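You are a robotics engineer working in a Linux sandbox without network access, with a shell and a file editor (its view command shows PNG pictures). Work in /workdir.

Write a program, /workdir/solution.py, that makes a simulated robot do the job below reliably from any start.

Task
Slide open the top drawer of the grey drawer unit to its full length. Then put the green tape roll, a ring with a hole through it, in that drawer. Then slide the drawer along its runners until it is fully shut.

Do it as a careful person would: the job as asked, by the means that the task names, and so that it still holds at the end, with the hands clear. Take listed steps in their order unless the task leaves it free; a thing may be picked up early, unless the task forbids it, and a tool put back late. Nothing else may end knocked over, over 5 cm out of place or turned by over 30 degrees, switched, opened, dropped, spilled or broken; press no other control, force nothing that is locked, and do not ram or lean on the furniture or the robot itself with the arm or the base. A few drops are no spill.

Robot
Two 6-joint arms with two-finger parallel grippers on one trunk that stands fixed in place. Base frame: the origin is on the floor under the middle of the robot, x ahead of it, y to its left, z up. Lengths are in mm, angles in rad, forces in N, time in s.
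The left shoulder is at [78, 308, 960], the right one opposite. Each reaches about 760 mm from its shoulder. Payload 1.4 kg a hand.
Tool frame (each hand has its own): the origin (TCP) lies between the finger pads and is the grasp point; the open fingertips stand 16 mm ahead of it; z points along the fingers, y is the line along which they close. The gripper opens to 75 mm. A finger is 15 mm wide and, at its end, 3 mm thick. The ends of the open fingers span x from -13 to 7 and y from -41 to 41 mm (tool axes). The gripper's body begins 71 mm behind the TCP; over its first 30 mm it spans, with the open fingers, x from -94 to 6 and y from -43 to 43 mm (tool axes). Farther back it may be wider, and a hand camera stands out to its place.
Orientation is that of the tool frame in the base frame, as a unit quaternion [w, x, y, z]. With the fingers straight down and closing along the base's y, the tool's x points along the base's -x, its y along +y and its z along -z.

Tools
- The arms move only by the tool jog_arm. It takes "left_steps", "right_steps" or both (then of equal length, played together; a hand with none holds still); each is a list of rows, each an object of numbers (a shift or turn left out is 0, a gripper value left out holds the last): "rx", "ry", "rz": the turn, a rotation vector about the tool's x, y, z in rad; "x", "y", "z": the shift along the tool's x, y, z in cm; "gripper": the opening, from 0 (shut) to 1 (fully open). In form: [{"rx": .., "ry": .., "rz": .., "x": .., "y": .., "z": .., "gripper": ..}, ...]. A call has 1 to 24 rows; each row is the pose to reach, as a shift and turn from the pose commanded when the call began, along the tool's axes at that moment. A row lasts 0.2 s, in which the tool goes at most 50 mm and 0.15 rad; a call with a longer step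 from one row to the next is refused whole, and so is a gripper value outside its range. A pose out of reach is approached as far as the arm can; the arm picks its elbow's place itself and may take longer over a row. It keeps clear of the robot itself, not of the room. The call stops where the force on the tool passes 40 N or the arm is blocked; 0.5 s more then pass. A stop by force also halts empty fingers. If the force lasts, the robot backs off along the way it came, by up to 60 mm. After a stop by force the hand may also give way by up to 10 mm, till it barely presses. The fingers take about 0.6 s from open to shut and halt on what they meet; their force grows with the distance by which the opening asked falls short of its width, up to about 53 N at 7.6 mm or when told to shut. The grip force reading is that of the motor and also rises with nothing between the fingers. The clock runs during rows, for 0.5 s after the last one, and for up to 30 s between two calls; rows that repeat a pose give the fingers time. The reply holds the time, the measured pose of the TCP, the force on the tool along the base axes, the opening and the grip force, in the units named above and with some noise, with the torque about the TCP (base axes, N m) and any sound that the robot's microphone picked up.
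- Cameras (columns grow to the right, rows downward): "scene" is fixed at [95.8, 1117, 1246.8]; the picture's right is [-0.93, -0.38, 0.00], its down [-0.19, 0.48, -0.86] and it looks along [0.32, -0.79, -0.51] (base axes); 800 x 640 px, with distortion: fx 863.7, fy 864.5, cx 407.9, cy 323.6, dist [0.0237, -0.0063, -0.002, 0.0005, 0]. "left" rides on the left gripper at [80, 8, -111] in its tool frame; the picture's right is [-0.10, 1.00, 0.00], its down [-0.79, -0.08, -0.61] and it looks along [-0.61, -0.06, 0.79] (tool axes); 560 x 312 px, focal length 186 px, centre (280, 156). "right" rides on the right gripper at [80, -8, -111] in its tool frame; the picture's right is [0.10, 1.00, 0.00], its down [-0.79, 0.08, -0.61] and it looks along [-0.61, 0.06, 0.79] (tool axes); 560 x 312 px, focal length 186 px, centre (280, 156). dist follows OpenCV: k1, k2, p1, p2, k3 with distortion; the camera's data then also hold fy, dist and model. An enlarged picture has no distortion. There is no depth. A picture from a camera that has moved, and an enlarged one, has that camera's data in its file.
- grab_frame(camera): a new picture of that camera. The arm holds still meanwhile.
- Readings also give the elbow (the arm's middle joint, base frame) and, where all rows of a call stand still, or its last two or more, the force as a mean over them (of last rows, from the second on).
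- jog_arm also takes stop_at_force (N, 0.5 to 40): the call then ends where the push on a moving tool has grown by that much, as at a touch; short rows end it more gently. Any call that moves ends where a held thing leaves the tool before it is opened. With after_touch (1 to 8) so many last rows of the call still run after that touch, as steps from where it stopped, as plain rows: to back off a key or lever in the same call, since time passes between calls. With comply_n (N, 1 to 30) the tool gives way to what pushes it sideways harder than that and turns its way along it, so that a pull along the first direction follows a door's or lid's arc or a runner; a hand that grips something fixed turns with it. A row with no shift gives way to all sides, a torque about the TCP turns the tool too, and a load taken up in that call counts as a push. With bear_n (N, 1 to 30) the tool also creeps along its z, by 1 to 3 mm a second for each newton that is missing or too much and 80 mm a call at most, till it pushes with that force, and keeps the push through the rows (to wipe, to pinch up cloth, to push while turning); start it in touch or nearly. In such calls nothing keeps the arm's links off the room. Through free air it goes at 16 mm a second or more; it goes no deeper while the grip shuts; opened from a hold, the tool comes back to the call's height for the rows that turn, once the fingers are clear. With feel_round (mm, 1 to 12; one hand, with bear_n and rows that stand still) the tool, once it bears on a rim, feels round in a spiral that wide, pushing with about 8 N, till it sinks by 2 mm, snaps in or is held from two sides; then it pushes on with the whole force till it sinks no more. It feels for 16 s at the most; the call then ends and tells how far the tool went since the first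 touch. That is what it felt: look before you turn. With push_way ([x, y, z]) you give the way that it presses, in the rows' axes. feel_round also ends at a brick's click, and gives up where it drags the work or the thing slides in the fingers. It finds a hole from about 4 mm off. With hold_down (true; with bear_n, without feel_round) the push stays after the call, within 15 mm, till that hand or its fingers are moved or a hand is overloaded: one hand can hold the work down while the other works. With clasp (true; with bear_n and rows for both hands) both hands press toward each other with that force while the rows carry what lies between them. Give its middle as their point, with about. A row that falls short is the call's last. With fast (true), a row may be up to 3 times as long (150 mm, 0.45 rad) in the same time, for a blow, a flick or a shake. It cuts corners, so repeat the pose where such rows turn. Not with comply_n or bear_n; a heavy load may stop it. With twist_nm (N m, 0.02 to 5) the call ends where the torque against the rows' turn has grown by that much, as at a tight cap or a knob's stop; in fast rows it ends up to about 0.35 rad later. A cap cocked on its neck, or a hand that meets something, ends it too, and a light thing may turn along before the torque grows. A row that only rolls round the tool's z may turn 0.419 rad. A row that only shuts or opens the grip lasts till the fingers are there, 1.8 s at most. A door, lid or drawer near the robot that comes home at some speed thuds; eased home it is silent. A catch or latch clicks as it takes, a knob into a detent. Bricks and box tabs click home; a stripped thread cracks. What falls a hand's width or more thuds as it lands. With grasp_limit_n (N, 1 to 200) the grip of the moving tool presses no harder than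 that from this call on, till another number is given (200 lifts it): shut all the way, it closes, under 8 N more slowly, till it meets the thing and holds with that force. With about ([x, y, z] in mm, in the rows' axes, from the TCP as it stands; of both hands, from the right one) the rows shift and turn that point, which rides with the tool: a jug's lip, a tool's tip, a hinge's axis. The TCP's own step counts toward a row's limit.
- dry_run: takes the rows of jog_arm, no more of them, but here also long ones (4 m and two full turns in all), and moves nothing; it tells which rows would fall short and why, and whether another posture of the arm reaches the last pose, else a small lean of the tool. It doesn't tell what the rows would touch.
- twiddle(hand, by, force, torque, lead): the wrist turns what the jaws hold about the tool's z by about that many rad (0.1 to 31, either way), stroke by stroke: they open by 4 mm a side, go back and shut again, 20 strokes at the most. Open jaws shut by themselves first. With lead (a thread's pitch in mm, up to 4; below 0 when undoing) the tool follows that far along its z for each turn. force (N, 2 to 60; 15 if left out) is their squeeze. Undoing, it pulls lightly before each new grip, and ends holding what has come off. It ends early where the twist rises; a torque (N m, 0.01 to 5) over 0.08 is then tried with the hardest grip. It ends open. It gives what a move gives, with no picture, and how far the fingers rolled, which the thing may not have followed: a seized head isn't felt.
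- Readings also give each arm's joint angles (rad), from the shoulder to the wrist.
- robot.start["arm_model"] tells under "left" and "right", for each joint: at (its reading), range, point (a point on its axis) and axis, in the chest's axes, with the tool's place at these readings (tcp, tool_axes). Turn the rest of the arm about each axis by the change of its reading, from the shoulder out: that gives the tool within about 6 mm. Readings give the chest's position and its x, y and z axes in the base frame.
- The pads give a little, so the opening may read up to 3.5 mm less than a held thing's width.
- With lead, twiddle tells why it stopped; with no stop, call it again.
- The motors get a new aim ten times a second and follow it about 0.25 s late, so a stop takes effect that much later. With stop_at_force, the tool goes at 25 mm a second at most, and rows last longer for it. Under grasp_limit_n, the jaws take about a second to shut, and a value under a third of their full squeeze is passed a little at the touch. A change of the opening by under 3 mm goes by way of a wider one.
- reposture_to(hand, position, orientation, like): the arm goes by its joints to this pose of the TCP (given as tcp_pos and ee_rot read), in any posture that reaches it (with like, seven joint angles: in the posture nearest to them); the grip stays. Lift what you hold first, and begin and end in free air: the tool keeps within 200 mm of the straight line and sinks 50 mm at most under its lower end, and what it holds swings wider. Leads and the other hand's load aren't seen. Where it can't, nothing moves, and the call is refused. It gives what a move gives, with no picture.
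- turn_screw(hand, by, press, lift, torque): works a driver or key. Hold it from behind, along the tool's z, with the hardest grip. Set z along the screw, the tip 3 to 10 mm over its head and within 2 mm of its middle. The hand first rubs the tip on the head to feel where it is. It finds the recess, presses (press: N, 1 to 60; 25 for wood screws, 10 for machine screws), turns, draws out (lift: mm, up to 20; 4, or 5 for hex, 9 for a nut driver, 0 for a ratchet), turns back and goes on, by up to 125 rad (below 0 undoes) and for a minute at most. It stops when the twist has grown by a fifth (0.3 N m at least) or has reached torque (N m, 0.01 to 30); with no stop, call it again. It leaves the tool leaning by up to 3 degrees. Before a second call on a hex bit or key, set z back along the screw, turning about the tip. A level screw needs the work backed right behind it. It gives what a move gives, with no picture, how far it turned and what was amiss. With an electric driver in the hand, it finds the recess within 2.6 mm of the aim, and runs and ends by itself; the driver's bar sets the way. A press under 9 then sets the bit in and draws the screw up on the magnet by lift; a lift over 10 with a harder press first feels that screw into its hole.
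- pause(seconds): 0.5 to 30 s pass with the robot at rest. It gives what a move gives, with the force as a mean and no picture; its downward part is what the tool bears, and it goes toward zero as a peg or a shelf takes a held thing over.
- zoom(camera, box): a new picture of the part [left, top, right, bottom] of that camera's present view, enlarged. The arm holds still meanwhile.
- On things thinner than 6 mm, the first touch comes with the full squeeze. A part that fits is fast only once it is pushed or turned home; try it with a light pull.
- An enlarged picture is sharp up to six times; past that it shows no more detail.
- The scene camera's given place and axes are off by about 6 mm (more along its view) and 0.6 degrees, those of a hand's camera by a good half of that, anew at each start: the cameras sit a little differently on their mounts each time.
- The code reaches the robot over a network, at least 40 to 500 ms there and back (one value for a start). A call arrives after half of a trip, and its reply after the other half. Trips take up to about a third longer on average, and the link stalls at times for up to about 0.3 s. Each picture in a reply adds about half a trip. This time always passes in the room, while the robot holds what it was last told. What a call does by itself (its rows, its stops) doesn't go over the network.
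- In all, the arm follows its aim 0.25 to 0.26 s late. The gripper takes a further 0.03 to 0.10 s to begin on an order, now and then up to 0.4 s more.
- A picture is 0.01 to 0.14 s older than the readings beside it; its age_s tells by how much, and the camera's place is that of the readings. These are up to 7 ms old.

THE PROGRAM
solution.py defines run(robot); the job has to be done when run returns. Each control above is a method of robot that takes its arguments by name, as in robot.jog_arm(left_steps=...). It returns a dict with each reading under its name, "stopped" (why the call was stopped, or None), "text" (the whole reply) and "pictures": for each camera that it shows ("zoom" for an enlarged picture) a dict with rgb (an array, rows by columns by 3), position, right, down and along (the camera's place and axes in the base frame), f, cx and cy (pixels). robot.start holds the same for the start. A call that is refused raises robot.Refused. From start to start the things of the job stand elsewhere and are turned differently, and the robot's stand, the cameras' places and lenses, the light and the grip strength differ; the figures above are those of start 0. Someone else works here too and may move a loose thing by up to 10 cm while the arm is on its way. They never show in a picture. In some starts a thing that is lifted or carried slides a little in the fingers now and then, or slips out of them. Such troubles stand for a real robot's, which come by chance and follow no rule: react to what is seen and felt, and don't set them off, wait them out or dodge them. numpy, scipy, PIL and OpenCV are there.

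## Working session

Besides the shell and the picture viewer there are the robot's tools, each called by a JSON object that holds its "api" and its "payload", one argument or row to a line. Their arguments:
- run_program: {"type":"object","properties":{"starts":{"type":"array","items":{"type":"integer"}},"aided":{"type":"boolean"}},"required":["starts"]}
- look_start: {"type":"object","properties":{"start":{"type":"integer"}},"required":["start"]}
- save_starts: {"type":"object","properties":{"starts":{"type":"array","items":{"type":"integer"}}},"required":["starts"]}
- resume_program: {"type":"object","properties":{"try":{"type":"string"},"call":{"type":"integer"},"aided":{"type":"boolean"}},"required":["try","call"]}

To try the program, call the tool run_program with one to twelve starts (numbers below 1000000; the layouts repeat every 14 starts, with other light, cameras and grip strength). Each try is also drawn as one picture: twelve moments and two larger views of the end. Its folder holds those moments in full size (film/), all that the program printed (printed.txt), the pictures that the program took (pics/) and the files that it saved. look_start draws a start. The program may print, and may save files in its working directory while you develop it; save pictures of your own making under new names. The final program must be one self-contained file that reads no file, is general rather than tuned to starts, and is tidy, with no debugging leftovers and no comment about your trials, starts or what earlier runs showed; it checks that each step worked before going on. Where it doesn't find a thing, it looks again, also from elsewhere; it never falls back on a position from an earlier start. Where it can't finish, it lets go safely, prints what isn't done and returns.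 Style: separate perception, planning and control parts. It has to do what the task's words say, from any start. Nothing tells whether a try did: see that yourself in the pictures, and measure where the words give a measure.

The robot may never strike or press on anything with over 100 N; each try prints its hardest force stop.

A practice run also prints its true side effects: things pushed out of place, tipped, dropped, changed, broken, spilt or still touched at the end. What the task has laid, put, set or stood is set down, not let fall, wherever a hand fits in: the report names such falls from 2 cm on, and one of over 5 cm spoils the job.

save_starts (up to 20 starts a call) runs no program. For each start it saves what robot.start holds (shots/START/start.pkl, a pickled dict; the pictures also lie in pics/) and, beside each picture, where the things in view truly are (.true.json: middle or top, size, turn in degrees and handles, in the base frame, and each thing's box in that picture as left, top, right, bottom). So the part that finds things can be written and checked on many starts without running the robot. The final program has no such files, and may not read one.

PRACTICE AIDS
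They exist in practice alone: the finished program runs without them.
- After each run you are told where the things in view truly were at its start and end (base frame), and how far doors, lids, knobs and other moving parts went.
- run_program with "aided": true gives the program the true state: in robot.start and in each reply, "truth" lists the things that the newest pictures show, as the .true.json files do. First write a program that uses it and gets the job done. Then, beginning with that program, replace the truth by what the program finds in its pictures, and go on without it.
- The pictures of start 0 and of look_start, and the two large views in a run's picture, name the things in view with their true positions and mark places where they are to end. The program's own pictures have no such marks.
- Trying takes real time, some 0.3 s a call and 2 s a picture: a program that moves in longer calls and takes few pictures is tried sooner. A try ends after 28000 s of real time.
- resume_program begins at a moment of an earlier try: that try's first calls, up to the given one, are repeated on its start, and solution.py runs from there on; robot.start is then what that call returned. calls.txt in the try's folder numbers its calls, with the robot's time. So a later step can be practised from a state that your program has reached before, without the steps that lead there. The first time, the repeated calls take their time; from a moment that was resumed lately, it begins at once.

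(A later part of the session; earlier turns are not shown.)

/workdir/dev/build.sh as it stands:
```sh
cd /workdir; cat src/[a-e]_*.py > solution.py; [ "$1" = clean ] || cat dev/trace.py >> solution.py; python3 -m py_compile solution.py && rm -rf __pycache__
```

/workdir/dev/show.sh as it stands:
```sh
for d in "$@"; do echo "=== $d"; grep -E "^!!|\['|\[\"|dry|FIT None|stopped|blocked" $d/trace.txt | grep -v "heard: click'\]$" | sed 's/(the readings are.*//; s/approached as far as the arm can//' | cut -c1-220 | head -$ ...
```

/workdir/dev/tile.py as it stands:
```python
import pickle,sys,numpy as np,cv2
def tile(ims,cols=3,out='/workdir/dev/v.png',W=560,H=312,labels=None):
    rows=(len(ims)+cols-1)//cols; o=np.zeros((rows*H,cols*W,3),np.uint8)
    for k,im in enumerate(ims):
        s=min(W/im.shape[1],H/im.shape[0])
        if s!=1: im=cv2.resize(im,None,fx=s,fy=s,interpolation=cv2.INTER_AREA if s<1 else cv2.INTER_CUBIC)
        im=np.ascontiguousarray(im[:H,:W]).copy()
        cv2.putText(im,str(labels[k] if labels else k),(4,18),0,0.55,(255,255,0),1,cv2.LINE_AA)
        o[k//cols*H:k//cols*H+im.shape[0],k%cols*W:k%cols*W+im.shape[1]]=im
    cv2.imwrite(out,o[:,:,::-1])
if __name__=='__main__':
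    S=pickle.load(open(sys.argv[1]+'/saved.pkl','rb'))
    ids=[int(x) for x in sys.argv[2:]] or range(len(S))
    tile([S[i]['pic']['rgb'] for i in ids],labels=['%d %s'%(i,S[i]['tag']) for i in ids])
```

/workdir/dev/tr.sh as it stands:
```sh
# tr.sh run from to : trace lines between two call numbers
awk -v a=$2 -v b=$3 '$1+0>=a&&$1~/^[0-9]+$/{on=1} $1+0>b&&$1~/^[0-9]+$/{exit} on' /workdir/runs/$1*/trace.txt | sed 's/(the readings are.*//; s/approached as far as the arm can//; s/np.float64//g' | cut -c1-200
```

```bash
cd /workdir; sh dev/build.sh; python3 - <<'EOF'
import sys; sys.path.insert(0,'/workdir/dev')
import cv2
from tile import tile
r='/workdir/runs/032_start216/'
fs=['pics/135_zoom.png','pics/142_zoom.png','pics/153_zoom.png','film/09_215s.png','pics/167_zoom.png','pics/172_zoom.png']
tile([cv2.imread(r+f)[:,:,::-1] for f in fs],cols=2,W=700,H=420,labels=fs)
EOF
```

```text
(no output)
```

{"api": "run_program", "payload": {
  "starts": [216],
  "aided": true
}}

```text
start 216: the program ran to its end; ended at 301 s after 170 calls; force stops 0; side effects: none; picture: runs/033_start216/film.png
truly, at the start (base frame, mm): top drawer unit drawer middle [611.0, 470.0, 503.0], slid to 0.0 (shut 0.0, open 455.0); insulating tape middle [670.0, 414.0, 609.0], turned 161.0 degrees; parts scale middle [-42.0, 502.0, 759.0], turned -45.0 degrees
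truly, at the end (base frame, mm): top drawer unit drawer middle [471.0, 330.0, 503.0], slid to 198.2 (shut 0.0, open 455.0); insulating tape middle [545.0, 455.0, 500.0], turned 163.0 degrees; top drawer unit drawer inside top [514.0, 373.0, 490.0], turned -45.0 degrees; mini screwdriver middle [339.0, 306.0, 494.0], turned -42.0 degrees; mini screwdriver middle [311.0, 278.0, 494.0], turned -45.0 degrees; parts scale middle [-42.0, 502.0, 759.0], turned -45.0 degrees; insulating tape middle [415.0, 358.0, 500.0], turned -45.0 degrees; usb stick middle [479.0, 224.0, 495.0], turned -25.0 degrees; block battery middle [542.0, 273.0, 515.0], turned -45.0 degrees
truly, parts that move: top drawer unit drawer slides from 0 (shut) to 455 (open) mm: 0 at the start, 0 to 434.5 on the way, 198.2 at the end; middle drawer unit drawer slides from 0 (shut) to 455 (open) mm: 0 at the start, 0 to 0 on the way, 0 at the end
Done: find the drawer unit
  the robot's column stops the drawer about 428 of 455 mm out
Done: open the top drawer fully
  the roll is not where it was seen
Done: put the green tape roll in the drawer
  the left arm stopped in row 4 (left hand): the held thing left the tool; the commanded pose is now the measured one
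  the left arm did not reach its goal
  the left arm did not reach its goal
  the left arm did not reach its goal
Not done: shut the drawer
```

View /workdir/dev/v.png

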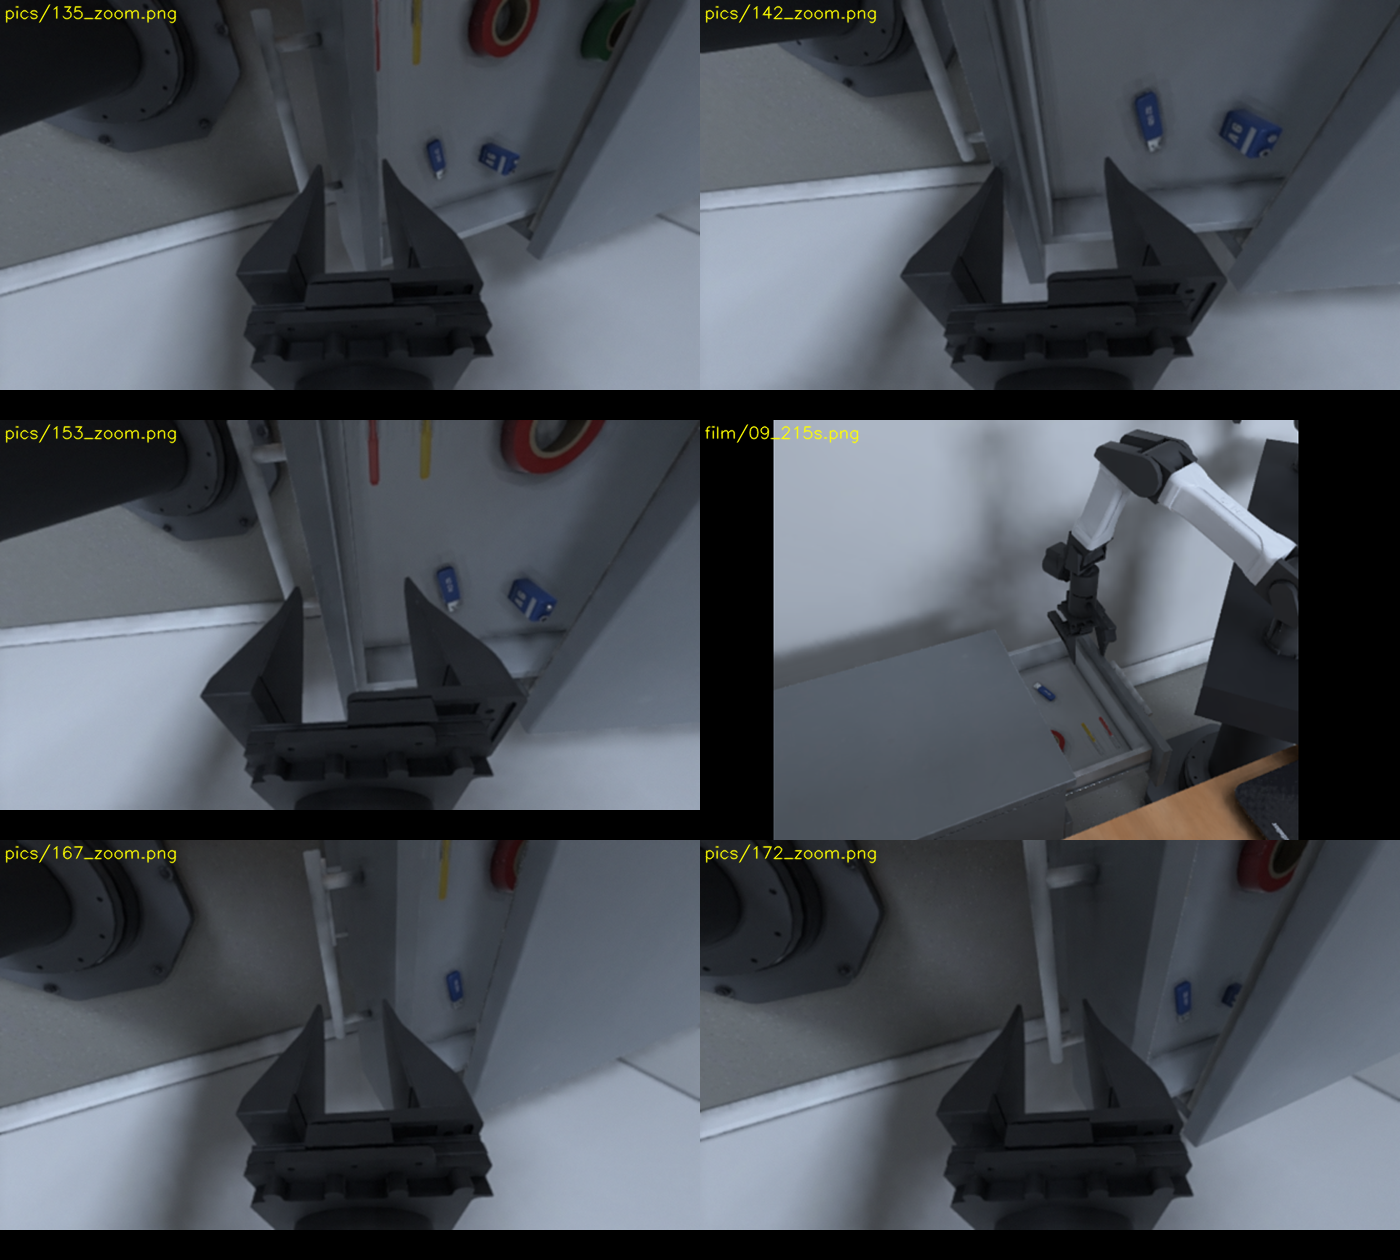

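```bash
cd /workdir; awk '/lower_onto/{on=1} on' runs/033_start216/trace.txt | sed 's/(the readings are.*//; s/approached as far as the arm can//; s/np.float64//g' | cut -c1-220
```

```text
>> lower_onto 490.0
119 t212 l 3 [57. -40.9 512.6] lag [0.6 0.9 -0.2] [-0. -0.5 -0.3] F [-1 0 2] w 61.1 
120 t213 l 1 [56.5 -40.7 512.7] lag [1. 0.7 -0.3] [-0.1 -0.1 -0. ] F [-1 0 2] w 74.6 
121 t216 l 8 [79.5 -58. 570.6] lag [-2.2 2.9 3.8] [0.1 -0.8 -0.5] F [-1 -2 -4] w 74.6 
>> locate_tape
122 TAPE (([42.8, -29.5, 490.3]), [0.02, -0.0, 1.0]) true (([53. , -36.1, 500. ]), 0)
>> stroke -1
>> choose_hold -1
 HOLD left 85.0 440.0 [0. 172. 536.] [-0.0, 0.0, -1.0] [1.0, -0.0, -0.0] 320.0
>> take_hold
124 t223 l 15 [315.4 178.5 597.4] lag [2.7 -4.2 -4. ] [-0.8 0.4 -0. ] F [0 -7 5] w 51.6 
125 t224 l 1 [321. 176.5 593.6] lag [1.7 -8.7 -6.6] [-1.1 0.3 -0.2] F [0 1 2] w 51.6 
126 FIT score 94 share 0.62 open 427.3 true 434.5 chg [1.6 2. 0.8] [1.9 -5.4 13.9 -0.3] yaw -134.5 mount [-1.8 -1.3 -1.2]
127 t228 l 4 [323. 167.3 562.6] lag [-1.3 -4. -3.2] [-0.5 0.3 0. ] F [0 -6 4] w 51.6 
128 t229 l 1 [320.1 170. 564.8] lag [-1.5 -2. -2. ] [-0.3 0.4 0. ] F [0 -7 3] w 51.6 
129 t230 l 4 [319.3 173. 537.6] lag [-0.8 -3. -3.5] [-0.4 0.4 0. ] F [0 -7 5] w 51.6 
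130 t232 l 1 [319.4 170.9 537.4] lag [-0.8 -0.9 -3.3] [0.1 0.3 0.1] F [0 -2 2] w 12.3 
>> slide -1 235.0
131 t234 l 5 [317.5 170.3 537. ] lag [-10.9 -0.3 -2.9] [0.2 0.2 0.2] F [5 -9 7] w 12.3 
132 t236 l 5 [304.9 170.4 536.9] lag [-10.3 -0.4 -2.8] [0.1 0. 0.3] F [5 -6 5] w 12.3 
133 t241 l 23 [86.8 205.9 552.5] lag [-12.7 -35.9 -18.4] [-6.1 0.5 -0.2] F [5 0 6] w 12.0 ['left hand out of reach, : row 23 (row 23: the arm is stretched; short by 8.0 mm and 0.0 rad)']
134 t242 l 7 [100.1 179. 531.4] lag [-13.4 23.7 19. ] [-1.5 -1.6 0.1] F [12 -14 8] w 12.0 ['left hand out of reach, : row 2 (row 2: the arm is stretched; short by 7.0 mm and 0.0 rad)']
135 t244 l 1 [94.7 160. 528.2] lag [-11.4 14.7 8.2] [2. -1.8 0.6] F [7 -12 7] w 52.0 
136 t245 l 4 [89.7 164.5 583.4] lag [-6.5 10.2 8. ] [1.4 -1.1 0.3] F [-6 10 -8] w 52.0 
>> stroke -1
>> choose_hold -1
 HOLD left -25.0 260.0 [0. 0. 516.] [-0.34, 0.0, -0.94] [0.0, -1.0, -0.0] None
>> take_hold
138 t253 l 24 [213.4 -9.2 613.7] lag [-0.1 6. 3.2] [-0.1 -0.8 -0.2] F [0 2 -4] w 37.9 
139 t254 l 1 [213.8 -1.9 619.2] lag [-0.4 7.9 3. ] [-0.2 -1. -0.2] F [-1 0 -3] w 37.9 
140 FIT score 66 share 0.54 open 195.8 true 231.2 chg [-2.4 -2.1 1.2] [20.4 -5.4 9.7 1.1] yaw -134.1 mount [-1.8 -1.3 -1.2]
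142 t258 l 3 [216.3 2.3 576.6] lag [-2. 0. -8.5] [0.3 -0.2 0. ] F [2 -2 10] w 37.9 
143 t259 l 1 [214.1 2.1 575.5] lag [-1.5 -2.1 -16.3] [1.1 -0.5 -0.5] F [5 -3 17] w 37.9 
144 t260 l 1 [209.9 1.9 574.1] lag [3.2 -3.8 -21.9] [2.8 -0.6 -0.6] F [4 -2 19] w 38.2 
145 FIT score 64 share 0.48 open 186.9 true 224.2 chg [-0.4 0.6 -0.4] [4.6 1.5 -4.4 -8.9] yaw -134.3 mount [-1.8 -1.3 -1.2]
147 t263 l 1 [210.3 2.4 575.7] lag [7.5 -6.2 -4.9] [2.9 1.2 0.1] F [0 3 -1] w 38.3 
148 t264 l 1 [215.9 -8.7 585.7] lag [6.1 2.5 2. ] [1.5 0.4 0. ] F [-1 1 -3] w 38.2 
149 t265 l 1 [217.8 -7.1 592.4] lag [3.1 8.8 1.6] [0.7 -0.6 -0.2] F [-1 1 -4] w 38.1 
150 t266 l 1 [216.7 0.6 593.3] lag [1.7 6.8 1. ] [0.5 -0.2 -0. ] F [0 0 -1] w 38.1 
151 FIT score 70 share 0.54 open 191.6 true 224.9 chg [-0.3 0.1 -0. ] [6.3 -0.7 -2.6 -4.1] yaw -134.3 mount [-1.8 -1.3 -1.2]
152 t269 l 5 [208.1 6.7 559.7] lag [-4.6 0.1 -14.6] [0.3 -0.8 -0.4] F [6 -2 16] w 38.4 
153 t270 l 2 [194.8 6.3 557.1] lag [2.5 -6.2 -27.5] [3.1 -1.1 -0.5] F [6 -2 24] w 40.1 
154 t272 l 2 [193.1 6.2 555.5] lag [10.7 -11.8 -37.5] [4.5 -1.3 -0.4] F [5 -2 33] w 40.7 
155 t274 l 6 [191.1 7.4 558.4] lag [3.4 -1.9 -13.6] [2.9 -0.8 -0.1] F [5 0 8] w 39.5 
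156 t275 l 1 [191.1 7.4 558.4] lag [3.4 -1.9 -13.6] [2.9 -0.8 -0.1] F [5 0 8] w 39.5 
157 t277 l 4 [200.6 5.9 578.6] lag [12.7 -0.4 17.8] [1.5 0.6 0.6] F [0 0 -1] w 38.4 stopped in row 4 (left hand): the held thing left the tool; the commanded pose is now the measured one 
!! take_hold the left arm stopped in row 4 (left hand): the held thing left the tool; the commanded pose is now the measured one
!! stroke the left arm stopped in row 4 (left hand): the held thing left the tool; the commanded pose is now the measured one
>> stroke -1
>> choose_hold -1
 HOLD left 90.0 380.0 [-52.5 60. 546. ] [-0.0, 0.0, -1.0] [0.0, -1.0, -0.0] None
>> take_hold
159 t281 l 6 [163.5 31.3 600.6] lag [-22.9 28. 6.7] [-4.4 -4.9 -0.1] F [6 -6 3] w 66.7 
160 t282 l 2 [153.4 38.5 606.6] lag [-14.3 21.5 11.4] [-2.5 -3.8 -0.2] F [2 2 -10] w 66.7 
161 t284 l 5 [133.9 60.1 608.4] lag [19.5 -21.6 -1.8] [3.6 4.1 0.1] F [-1 3 -3] w 66.4 
!! take_hold the left arm did not reach its goal
!! stroke the left arm did not reach its goal
>> stroke -1
>> choose_hold -1
 HOLD left 90.0 320.0 [-52.5 0. 546. ] [-0.0, 0.0, -1.0] [0.0, -1.0, -0.0] None
>> take_hold
163 t288 l 2 [122.4 19.7 616.9] lag [16.8 -19.7 1.1] [4. 3.8 0.2] F [-2 4 -5] w 66.4 
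164 t290 l 5 [100.8 45.8 627.4] lag [21.6 -26.2 -10.5] [4.7 5. 0.3] F [2 -3 3] w 66.4 
!! take_hold the left arm did not reach its goal
!! stroke the left arm did not reach its goal
>> stroke -1
>> choose_hold -1
 HOLD left 90.0 260.0 [-52.5 -60. 546. ] [-0.0, 0.0, -1.0] [0.0, -1.0, -0.0] None
>> take_hold
166 t293 l 3 [121.6 -36.1 615.5] lag [17.6 -23.9 2.5] [4.2 4. 0.2] F [1 0 -2] w 66.4 
167 t295 l 5 [99.7 -7.8 621.4] lag [21.8 -28.3 -5.9] [4.8 4.9 0.3] F [2 -2 4] w 66.4 
!! take_hold the left arm did not reach its goal
!! stroke the left arm did not reach its goal
>> clear_hand
169 t299 l 12 [101. -150.3 847.9] lag [6.3 -6.6 9.1] [0.1 6.4 -0.2] F [-3 3 -2] w 75.0 
170 t300 l 1 [107. -159.1 856.2] lag [6.6 -4.3 9.9] [0.1 6.5 0.4] F [-2 2 0] w 75.0 
cpu 50.977009202
```

View /workdir/runs/033_start216/film.png

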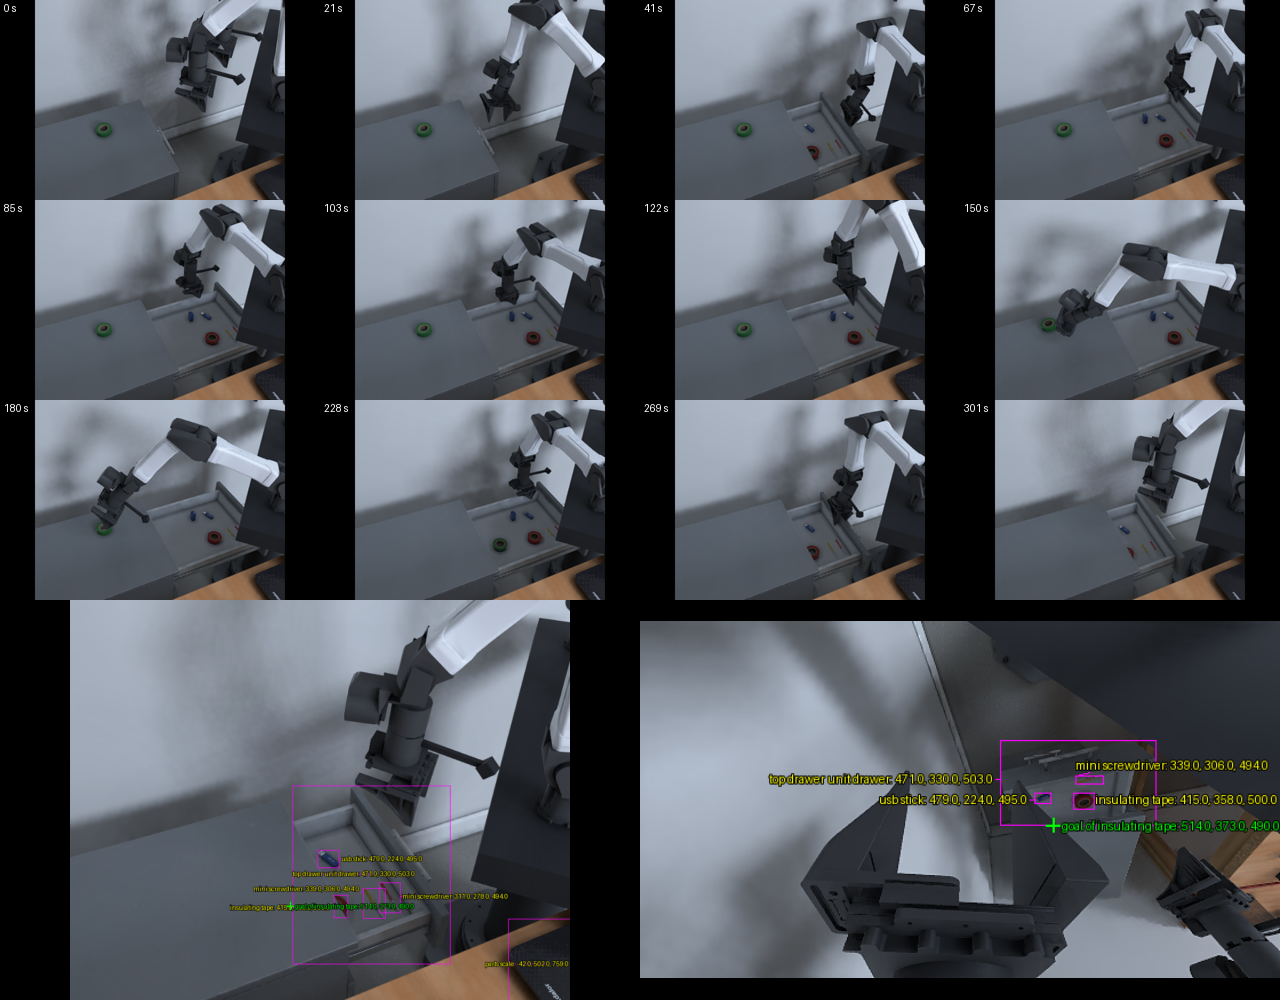

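```bash
cd /workdir; ls runs/*/rec.pkl | wc -l; echo; grep -l "out of reach" runs/0[12][0-9]*/trace.txt runs/03*/trace.txt | tr '\n' ' '; echo; grep -h "out of reach" runs/0[12][0-9]*/trace.txt runs/03*/trace.txt | sed 's/approached as far as the arm can//' | cut -c1-210 | tail -30; echo; grep -H -A5 "stopped in" runs/0[12][0-9]*/trace.txt | sed 's/(the readings are.*//' | cut -c1-190 | tail -70
```

```text
84

runs/010_start0/trace.txt runs/010_start2/trace.txt runs/010_start7/trace.txt runs/010_start9/trace.txt runs/013_start11/trace.txt runs/015_start10/trace.txt runs/015_start13/trace.txt runs/016_start17/trace.txt runs/016_start18/trace.txt runs/016_start23/trace.txt runs/017_start33/trace.txt runs/018_start45/trace.txt runs/018_start48/trace.txt runs/018_start51/trace.txt runs/019_start34/trace.txt runs/019_start45/trace.txt runs/019_start65/trace.txt runs/023_start54/trace.txt runs/023_start56/trace.txt runs/027_start12/trace.txt runs/027_start23/trace.txt runs/027_start26/trace.txt runs/027_start9/trace.txt runs/028_start12/trace.txt runs/029_start23/trace.txt runs/030_start26/trace.txt runs/031_start12/trace.txt runs/031_start9/trace.txt runs/033_start216/trace.txt 
47 t83 l 2 [271.3 153.1 515.4] lag [-3.6 24.9 15.4] [3. -0.3 0.3] F [1 -4 -1] w 12.0 ['left hand out of reach, : row 2 (row 2: the arm is stretched; short by 6.0 mm and 0.0 rad)']
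144 t206 l 2 [114.6 146.1 523.7] lag [-32.3 21.5 8.9] [3.9 -4.4 -0.4] F [3 0 0] w 12.6 ['left hand out of reach, : row 2 (row 2: the arm is stretched; short by 8.0 mm and 0.0 rad)']
125 t218 l 3 [111.7 173.2 527.7] lag [-45.2 -3.2 4.2] [-0.8 -2.2 0.1] F [15 -18 5] w 11.7 ['left hand out of reach, : row 1 (row 1: the arm is stretched; short by 8.0 mm and 0.0 rad)']
132 t224 r 4 [77.5 172.5 542.1] lag [-26.1 0.2 -7.9] [0.1 -5.3 0.2] F [7 1 5] w 11.8 ['right hand out of reach, : row 4 (row 4: the arm is stretched; short by 5.0 mm and 0.0 rad)']
94 t156 l 1 [101.4 182.4 531.8] lag [-26.4 -13.1 0. ] [-2.4 -1.5 -0.3] F [7 -2 3] w 11.9 ['left hand out of reach, : row 1 (row 1: the arm is stretched; short by 7.0 mm and 0.0 rad)']
95 t157 l 4 [119.6 148. 507. ] lag [-18.6 33. 22.7] [3.6 -4.1 -0.1] F [3 0 -1] w 11.9 ['left hand out of reach, : row 4 (row 4: the arm is stretched; short by 6.0 mm and 0.0 rad)']
106 t162 l 3 [105.7 158.7 523.3] lag [-40.6 13.8 11.3] [2. -3.9 -0.3] F [2 3 -5] w 11.9 ['left hand out of reach, : row 2 (row 2: the arm is stretched; short by 8.0 mm and 0.0 rad)']
107 t216 r 4 [89.3 172.5 536.6] lag [-37.6 -1.5 -3. ] [-0.6 -6.3 -0.1] F [6 -1 4] w 12.0 ['right hand out of reach, : row 4 (row 4: joint 2 at its end (1 is at the shoulder); short by 11.0 mm and 0.0 rad)']
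122 t201 r 2 [135.2 171.5 520.4] lag [-82.9 -0.2 14.8] [-0.6 -12.4 -0.7] F [7 -1 -2] w 12.0 ['right hand out of reach, : row 1 (row 1: the arm is stretched; short by 8.0 mm and 0.0 rad)']
114 t180 l 2 [54.3 29.6 523.6] lag [-43. 31.4 18.8] [-5.4 -5.6 0.6] F [4 2 -1] w 30.2 ['left hand out of reach, : row 2 (row 2: the arm is stretched; short by 8.0 mm and 0.0 rad)']
75 t140 r 4 [-124.1 -24.7 624. ] lag [-3.4 -2.2 3.6] [0.5 -0. 0. ] F [-2 -1 -2] w 0.0 ['right hand out of reach, : row 3 (row 3: the arm is stretched; short by 5.0 mm and 0.0 rad)']
!! drag_nearer the roll is out of reach
!! drag_nearer the roll is out of reach
!! drag_nearer the roll is out of reach
!! drag_nearer the roll is out of reach
!! drag_nearer the roll is out of reach
!! drag_nearer the roll is out of reach
!! drag_nearer the roll is out of reach
!! drag_nearer the roll is out of reach
!! drag_nearer the roll is out of reach
135 t243 r 2 [76. 173.5 541.1] lag [-26.4 -0.7 -6.6] [-0.3 -4.6 0. ] F [6 0 5] w 12.1 ['right hand out of reach, : row 2 (row 2: the arm is stretched; short by 7.0 mm and 0.0 rad)']
128 t216 r 2 [144.3 173.4 520. ] lag [-90.7 -2.6 14.1] [-0.7 -14.3 -0.5] F [-2 0 -1] w 11.7 ['right hand out of reach, : row 1 (row 1: the arm is stretched; short by 8.0 mm and 0.0 rad)']
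127 t190 r 2 [73.4 173.3 543.4] lag [-22. 1.2 -7.4] [-0.1 -4.3 -0.1] F [8 1 8] w 12.0 ['right hand out of reach, : row 2 (row 2: the arm is stretched; short by 4.0 mm and 0.0 rad)']
75 t147 r 2 [-121.5 -31.7 617.7] lag [-4.9 -0.3 3.7] [1.7 -0.1 0.3] F [-2 0 -2] w 0.0 ['right hand out of reach, : row 1 (row 1: the arm is stretched; short by 5.0 mm and 0.0 rad)']
117 t215 r 2 [76.8 172.9 542.1] lag [-25.4 1.1 -7.3] [-0.4 -4.6 0. ] F [8 0 6] w 11.9 ['right hand out of reach, : row 2 (row 2: the arm is stretched; short by 5.0 mm and 0.0 rad)']
134 t216 r 2 [141.6 173. 518.1] lag [-89.5 -1.7 15.3] [-0.6 -13.4 -0.4] F [-3 0 -2] w 11.8 ['right hand out of reach, : row 1 (row 1: the arm is stretched; short by 10.0 mm and 0.0 rad)']
143 t248 r 1 [132.3 171.3 520.6] lag [-71.9 -0.4 13.2] [-0.2 -12.5 -0.3] F [-2 0 -1] w 12.0 ['right hand out of reach, : row 1 (row 1: the arm is stretched; short by 11.0 mm and 0.0 rad)']
134 t203 r 2 [76.1 173.7 543.1] lag [-23.6 0.2 -8.3] [-0.1 -4.6 -0.2] F [6 -1 7] w 11.9 ['right hand out of reach, : row 2 (row 2: the arm is stretched; short by 5.0 mm and 0.0 rad)']
133 t241 l 23 [86.8 205.9 552.5] lag [-12.7 -35.9 -18.4] [-6.1 0.5 -0.2] F [5 0 6] w 12.0 ['left hand out of reach, : row 23 (row 23: the arm is stretched; short by 8.0 mm and 0.0 rad)']
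134 t242 l 7 [100.1 179. 531.4] lag [-13.4 23.7 19. ] [-1.5 -1.6 0.1] F [12 -14 8] w 12.0 ['left hand out of reach, : row 2 (row 2: the arm is stretched; short by 7.0 mm and 0.0 rad)']

runs/013_start12/trace.txt->> stroke -1
runs/013_start12/trace.txt->> choose_hold -1
runs/013_start12/trace.txt- right -25.0 110.0 [0. 0. 516.] [-0.82, 0.0, -0.57] [0.0, -1.0, -0.0] (None,)
runs/013_start12/trace.txt->> take_hold
runs/013_start12/trace.txt-141 dry ort: row 2 (row 2: joint 6 at its end (1 is at the shoulder); short by 84.0 mm and 2.007 rad; another post
--
runs/013_start6/trace.txt:91 t154 l 22 [131.5 25.3 584.3] lag [10.3 -23.7 -15.3] [0.3 0.9 0.2] F [0 0 0] w 38.2 stopped in row 22 (left hand): the force on the tool passed its limit at 40 N 
runs/013_start6/trace.txt:!! take_hold the left arm stopped in row 22 (left hand): the force on the tool passed its limit at 40 N 
runs/013_start6/trace.txt:!! stroke the left arm stopped in row 22 (left hand): the force on the tool passed its limit at 40 N 
runs/013_start6/trace.txt->> stroke -1
runs/013_start6/trace.txt->> choose_hold -1
runs/013_start6/trace.txt- left -25.0 255.0 [0. 0. 516.] [-0.34, 0.0, -0.94] [0.0, -1.0, -0.0] (None,)
runs/013_start6/trace.txt->> take_hold
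runs/013_start6/trace.txt-93 t157 l 2 [133.1 23.3 582. ] lag [9.7 -23.3 -14.3] [3. 3.1 0. ] F [2 3 10] w 38.1 
--
runs/013_start7/trace.txt:28 t53 r 1 [22.9 172.6 543.1] lag [-27.7 0.7 -22.8] [0.1 -7.2 0. ] F [-2 -1 0] w 52.3 stopped in row 1 (right hand): the force on the tool passed its limit at 40 N 
runs/013_start7/trace.txt:!! take_hold the right arm stopped in row 1 (right hand): the force on the tool passed its limit at 40 N 
runs/013_start7/trace.txt:!! stroke the right arm stopped in row 1 (right hand): the force on the tool passed its limit at 40 N 
runs/013_start7/trace.txt->> stroke 1
runs/013_start7/trace.txt->> choose_hold 1
runs/013_start7/trace.txt- right 5.0 220.0 [0. 172. 536.] [-0.39, 0.0, -0.92] [0.92, -0.0, -0.39] (np.float64(5.0),)
runs/013_start7/trace.txt->> take_hold 5.0
runs/013_start7/trace.txt-30 t56 r 2 [22.4 174.5 581.1] lag [4. -2.5 5.6] [0.1 1.4 -0.3] F [-5 -1 -6] w 52.3 
--
runs/018_start45/trace.txt:41 t70 l 4 [93.1 -173.6 549.8] lag [1.1 0.9 -17.3] [0.3 0.2 -0. ] F [0 0 0] w 51.7 stopped in row 4 (left hand): the force on the tool passed its limit at 40 N 
runs/018_start45/trace.txt-42 t71 l 1 [93.1 -173.6 549.7] lag [0. 0. 0.1] [0. 0. 0.] F [0 0 1] w 51.7 
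runs/018_start45/trace.txt-43 t72 l 4 [93.5 -172.6 601.5] lag [-0.1 -0.7 3.3] [0.1 -0.2 -0.1] F [-1 -1 -4] w 51.7 
runs/018_start45/trace.txt:!! take_hold the left arm stopped in row 4 (left hand): the force on the tool passed its limit at 40 N 
runs/018_start45/trace.txt:!! stroke the left arm stopped in row 4 (left hand): the force on the tool passed its limit at 40 N 
runs/018_start45/trace.txt->> stroke 1
runs/018_start45/trace.txt->> choose_hold 1
runs/018_start45/trace.txt- HOLD left 105.0 430.0 [0. 172. 536.] [-0.2, 0.0, -0.98] [0.98, -0.0, -0.2] 220.0
runs/018_start45/trace.txt->> take_hold
runs/018_start45/trace.txt-45 t77 l 13 [227.9 173.7 595.1] lag [1.6 -1.9 -5. ] [-0.8 -0.1 -0. ] F [-1 0 0] w 51.7 
--
runs/019_start58/trace.txt:97 t152 l 12 [212.1 -171.3 537.3] lag [-110.5 -1.5 -2.4] [-0.7 -6.3 1.8] F [3 2 1] w 12.5 stopped in row 6 (left hand): the force on the tool passed its limit at 5
runs/019_start58/trace.txt:!! slide the left arm stopped in row 6 (left hand): the force on the tool passed its limit at 55 N 
runs/019_start58/trace.txt-98 t153 l 1 [211.9 -171.5 537.2] lag [0.2 0.2 0.1] [0.1 0.1 0.1] F [2 1 1] w 51.3 
runs/019_start58/trace.txt-99 t154 l 4 [194.2 -171.8 587.2] lag [1.2 -0.3 2.5] [0. 0.1 0.3] F [1 0 -3] w 51.3 
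runs/019_start58/trace.txt:!! stroke the left arm stopped in row 6 (left hand): the force on the tool passed its limit at 55 N 
runs/019_start58/trace.txt->> stroke -1
runs/019_start58/trace.txt->> choose_hold -1
runs/019_start58/trace.txt- HOLD left 100.0 210.0 [0. -172. 536.] [0.2, -0.0, -0.98] [0.98, -0.0, 0.2] 210.0
runs/019_start58/trace.txt->> take_hold
runs/019_start58/trace.txt-101 t157 l 2 [199.6 -174.4 590.4] lag [0.6 2.1 2. ] [-0.1 -0.3 -0.1] F [-1 0 -4] w 51.3 
--
runs/019_start58/trace.txt:107 t164 l 11 [206. -174.2 537.1] lag [-103.4 0.7 -2.5] [-0.2 -6.2 1.2] F [2 1 2] w 12.4 stopped in row 6 (left hand): the force on the tool passed its limit at 56
runs/019_start58/trace.txt:!! slide the left arm stopped in row 6 (left hand): the force on the tool passed its limit at 56 N 
runs/019_start58/trace.txt-108 t164 l 1 [205.6 -174.6 537.1] lag [0.4 0.4 0. ] [-0. 0. 0.3] F [1 1 0] w 52.5 
runs/019_start58/trace.txt-109 t166 l 4 [188.5 -174.2 587. ] lag [0.7 -0.3 2.5] [0. 0.1 0.3] F [1 1 -6] w 52.5 
runs/019_start58/trace.txt:!! stroke the left arm stopped in row 6 (left hand): the force on the tool passed its limit at 56 N 
runs/019_start58/trace.txt->> stroke -1
runs/019_start58/trace.txt->> choose_hold -1
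runs/019_start58/trace.txt- HOLD left 100.0 210.0 [0. -172. 536.] [0.2, -0.0, -0.98] [0.98, -0.0, 0.2] 210.0
runs/019_start58/trace.txt->> take_hold
runs/019_start58/trace.txt-111 t168 l 2 [199. -174.4 590.1] lag [0.8 2.2 2.3] [0.1 -0.1 -0.3] F [0 0 -5] w 52.5 
--
runs/027_start12/trace.txt:76 t143 r 10 [-31.7 3.3 664.5] lag [-19.7 -3.4 20.1] [-3.3 0.4 -0.3] F [3 1 1] w 0.0 stopped in row 10 (right hand): the arm was blocked; the commanded pose is now
runs/027_start12/trace.txt->> locate_tape
runs/027_start12/trace.txt-77 TAPE (([-209.1, -39.5, 638.6]), [0.05, 0.03, 1.0]) true (([-178., -36., 609.]), 0) (([-2., -60., 500.]), 0)
runs/027_start12/trace.txt->> pick
runs/027_start12/trace.txt-FAR 762.3629544952236
runs/027_start12/trace.txt->> drag_nearer 18.0
--
runs/029_start12/trace.txt:75 t146 r 6 [-118. -28.3 610.2] lag [-0.4 1.7 -4.1] [-0.3 -0.1 0.1] F [-2 -1 -4] w 0.0 stopped in row 5 (right hand): the force on the tool passed its limit at 40 
runs/029_start12/trace.txt->> locate_tape
runs/029_start12/trace.txt-76 TAPE (([-178.2, -41.9, 603.7]), [-0.03, 0.0, 1.0]) true (([-179., -37., 609.]), 0) (([-2., -60., 500.]), 0)
runs/029_start12/trace.txt->> pick
runs/029_start12/trace.txt-FAR 733.5806248289925
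runs/029_start12/trace.txt->> drag_nearer 18.0
```

```bash
cd /workdir; cat dev/common.py | head -40; cat dev/t10.py | head -40; nproc
```

```text
import pickle,json,sys,numpy as np,cv2
def load(i):
    d=pickle.load(open(f'/workdir/shots/{i}/start.pkl','rb'))
    T={}
    for c in ('scene','left','right'):
        for t in json.load(open(f'/workdir/shots/{i}/pics/000_{c}.true.json'))['things']: T[t['name']]=t
    return d,T
def KD(p):
    return np.array([[p['f'],0,p['cx']],[0,p.get('fy',p['f']),p['cy']],[0,0,1.]]),np.array(p.get('dist',np.zeros(5)),float)
def Rof(p): return np.array([p['right'],p['down'],p['along']],float)
def proj(p,X):
    K,D=KD(p); Xc=(np.atleast_2d(X)-np.array(p['position']))@Rof(p).T
    return cv2.projectPoints(Xc.reshape(-1,1,3).astype(float),np.zeros(3),np.zeros(3),K,D)[0].reshape(-1,2),Xc[:,2]
def ray(p,uv):
    K,D=KD(p); n=cv2.undistortPoints(np.array(uv,float).reshape(-1,1,2),K,D).reshape(-1,2)
    return np.c_[n,np.ones(len(n))]@Rof(p)
def onz(p,uv,z):
    r=ray(p,uv); o=np.array(p['position']); return o+r*((z-o[2])/r[:,2])[:,None]
def unitframe(T):
    t=T['top drawer unit drawer']; a=np.array(t['axis'],float); a/=np.linalg.norm(a)
    o=np.array(t['handles'][0],float); o[2]=0
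    R=np.array([a,np.cross([0,0,1],a),[0,0,1]]).T
    return o,R
from dv import *
A=pickle.load(open('t8.pkl','rb'))
old={}
for run in sorted({a[0] for a in A}):
    R=pickle.load(open(f'/workdir/runs/{run}/rec.pkl','rb'))
    for r in R['rec']:
        if r['kind']=='unit' and r['fit']: old[run,r['n']]=r
rows=[]
for a in A:
    if a[0]=='015_start1': continue
    r=old[a[0],a[1]]; g=UnitFit(**r['guess']); o=UnitFit(**r['fit']); n=UnitFit(**a[10]); d=np.r_[[r['doubt'][0]]*3,[r['doubt'][1]]*3]
    if o.score<40: continue
    rows.append([np.linalg.norm(o.change_from(g)[:6]/d),np.linalg.norm(n.change_from(g)[:6]/d),r['doubt'][2],o.opening-r['now'],n.opening-r['now'],int(a[0][:3])])
rows=np.array(rows)
for sel in (rows[:,5]>=16,rows[:,5]<16):
    R=rows[sel]; print(len(R),'chg old/new mean',R[:,0].mean().round(3),R[:,1].mean().round(3),'p95',np.percentile(R[:,:2],95,axis=0).round(2).tolist())
    R=R[R[:,2]>3]; print('  opening err rms',np.sqrt((R[:,3:5]**2).mean(0)).round(2).tolist(),'max',abs(R[:,3:5]).max(0))
for a in A:
    if a[0]=='015_start1': continue
    r=old[a[0],a[1]]
    if r['doubt'][2]>3 and max(abs(a[12]),abs(r['fit']['opening']-r['now']))>9: print(a[0],a[1],'guess %.0f old %.0f new %.0f true %.0f'%(r['guess']['opening'],r['fit']['opening'],a[10]['opening'],r['now']),'score %.0f'%a[4])
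2
```

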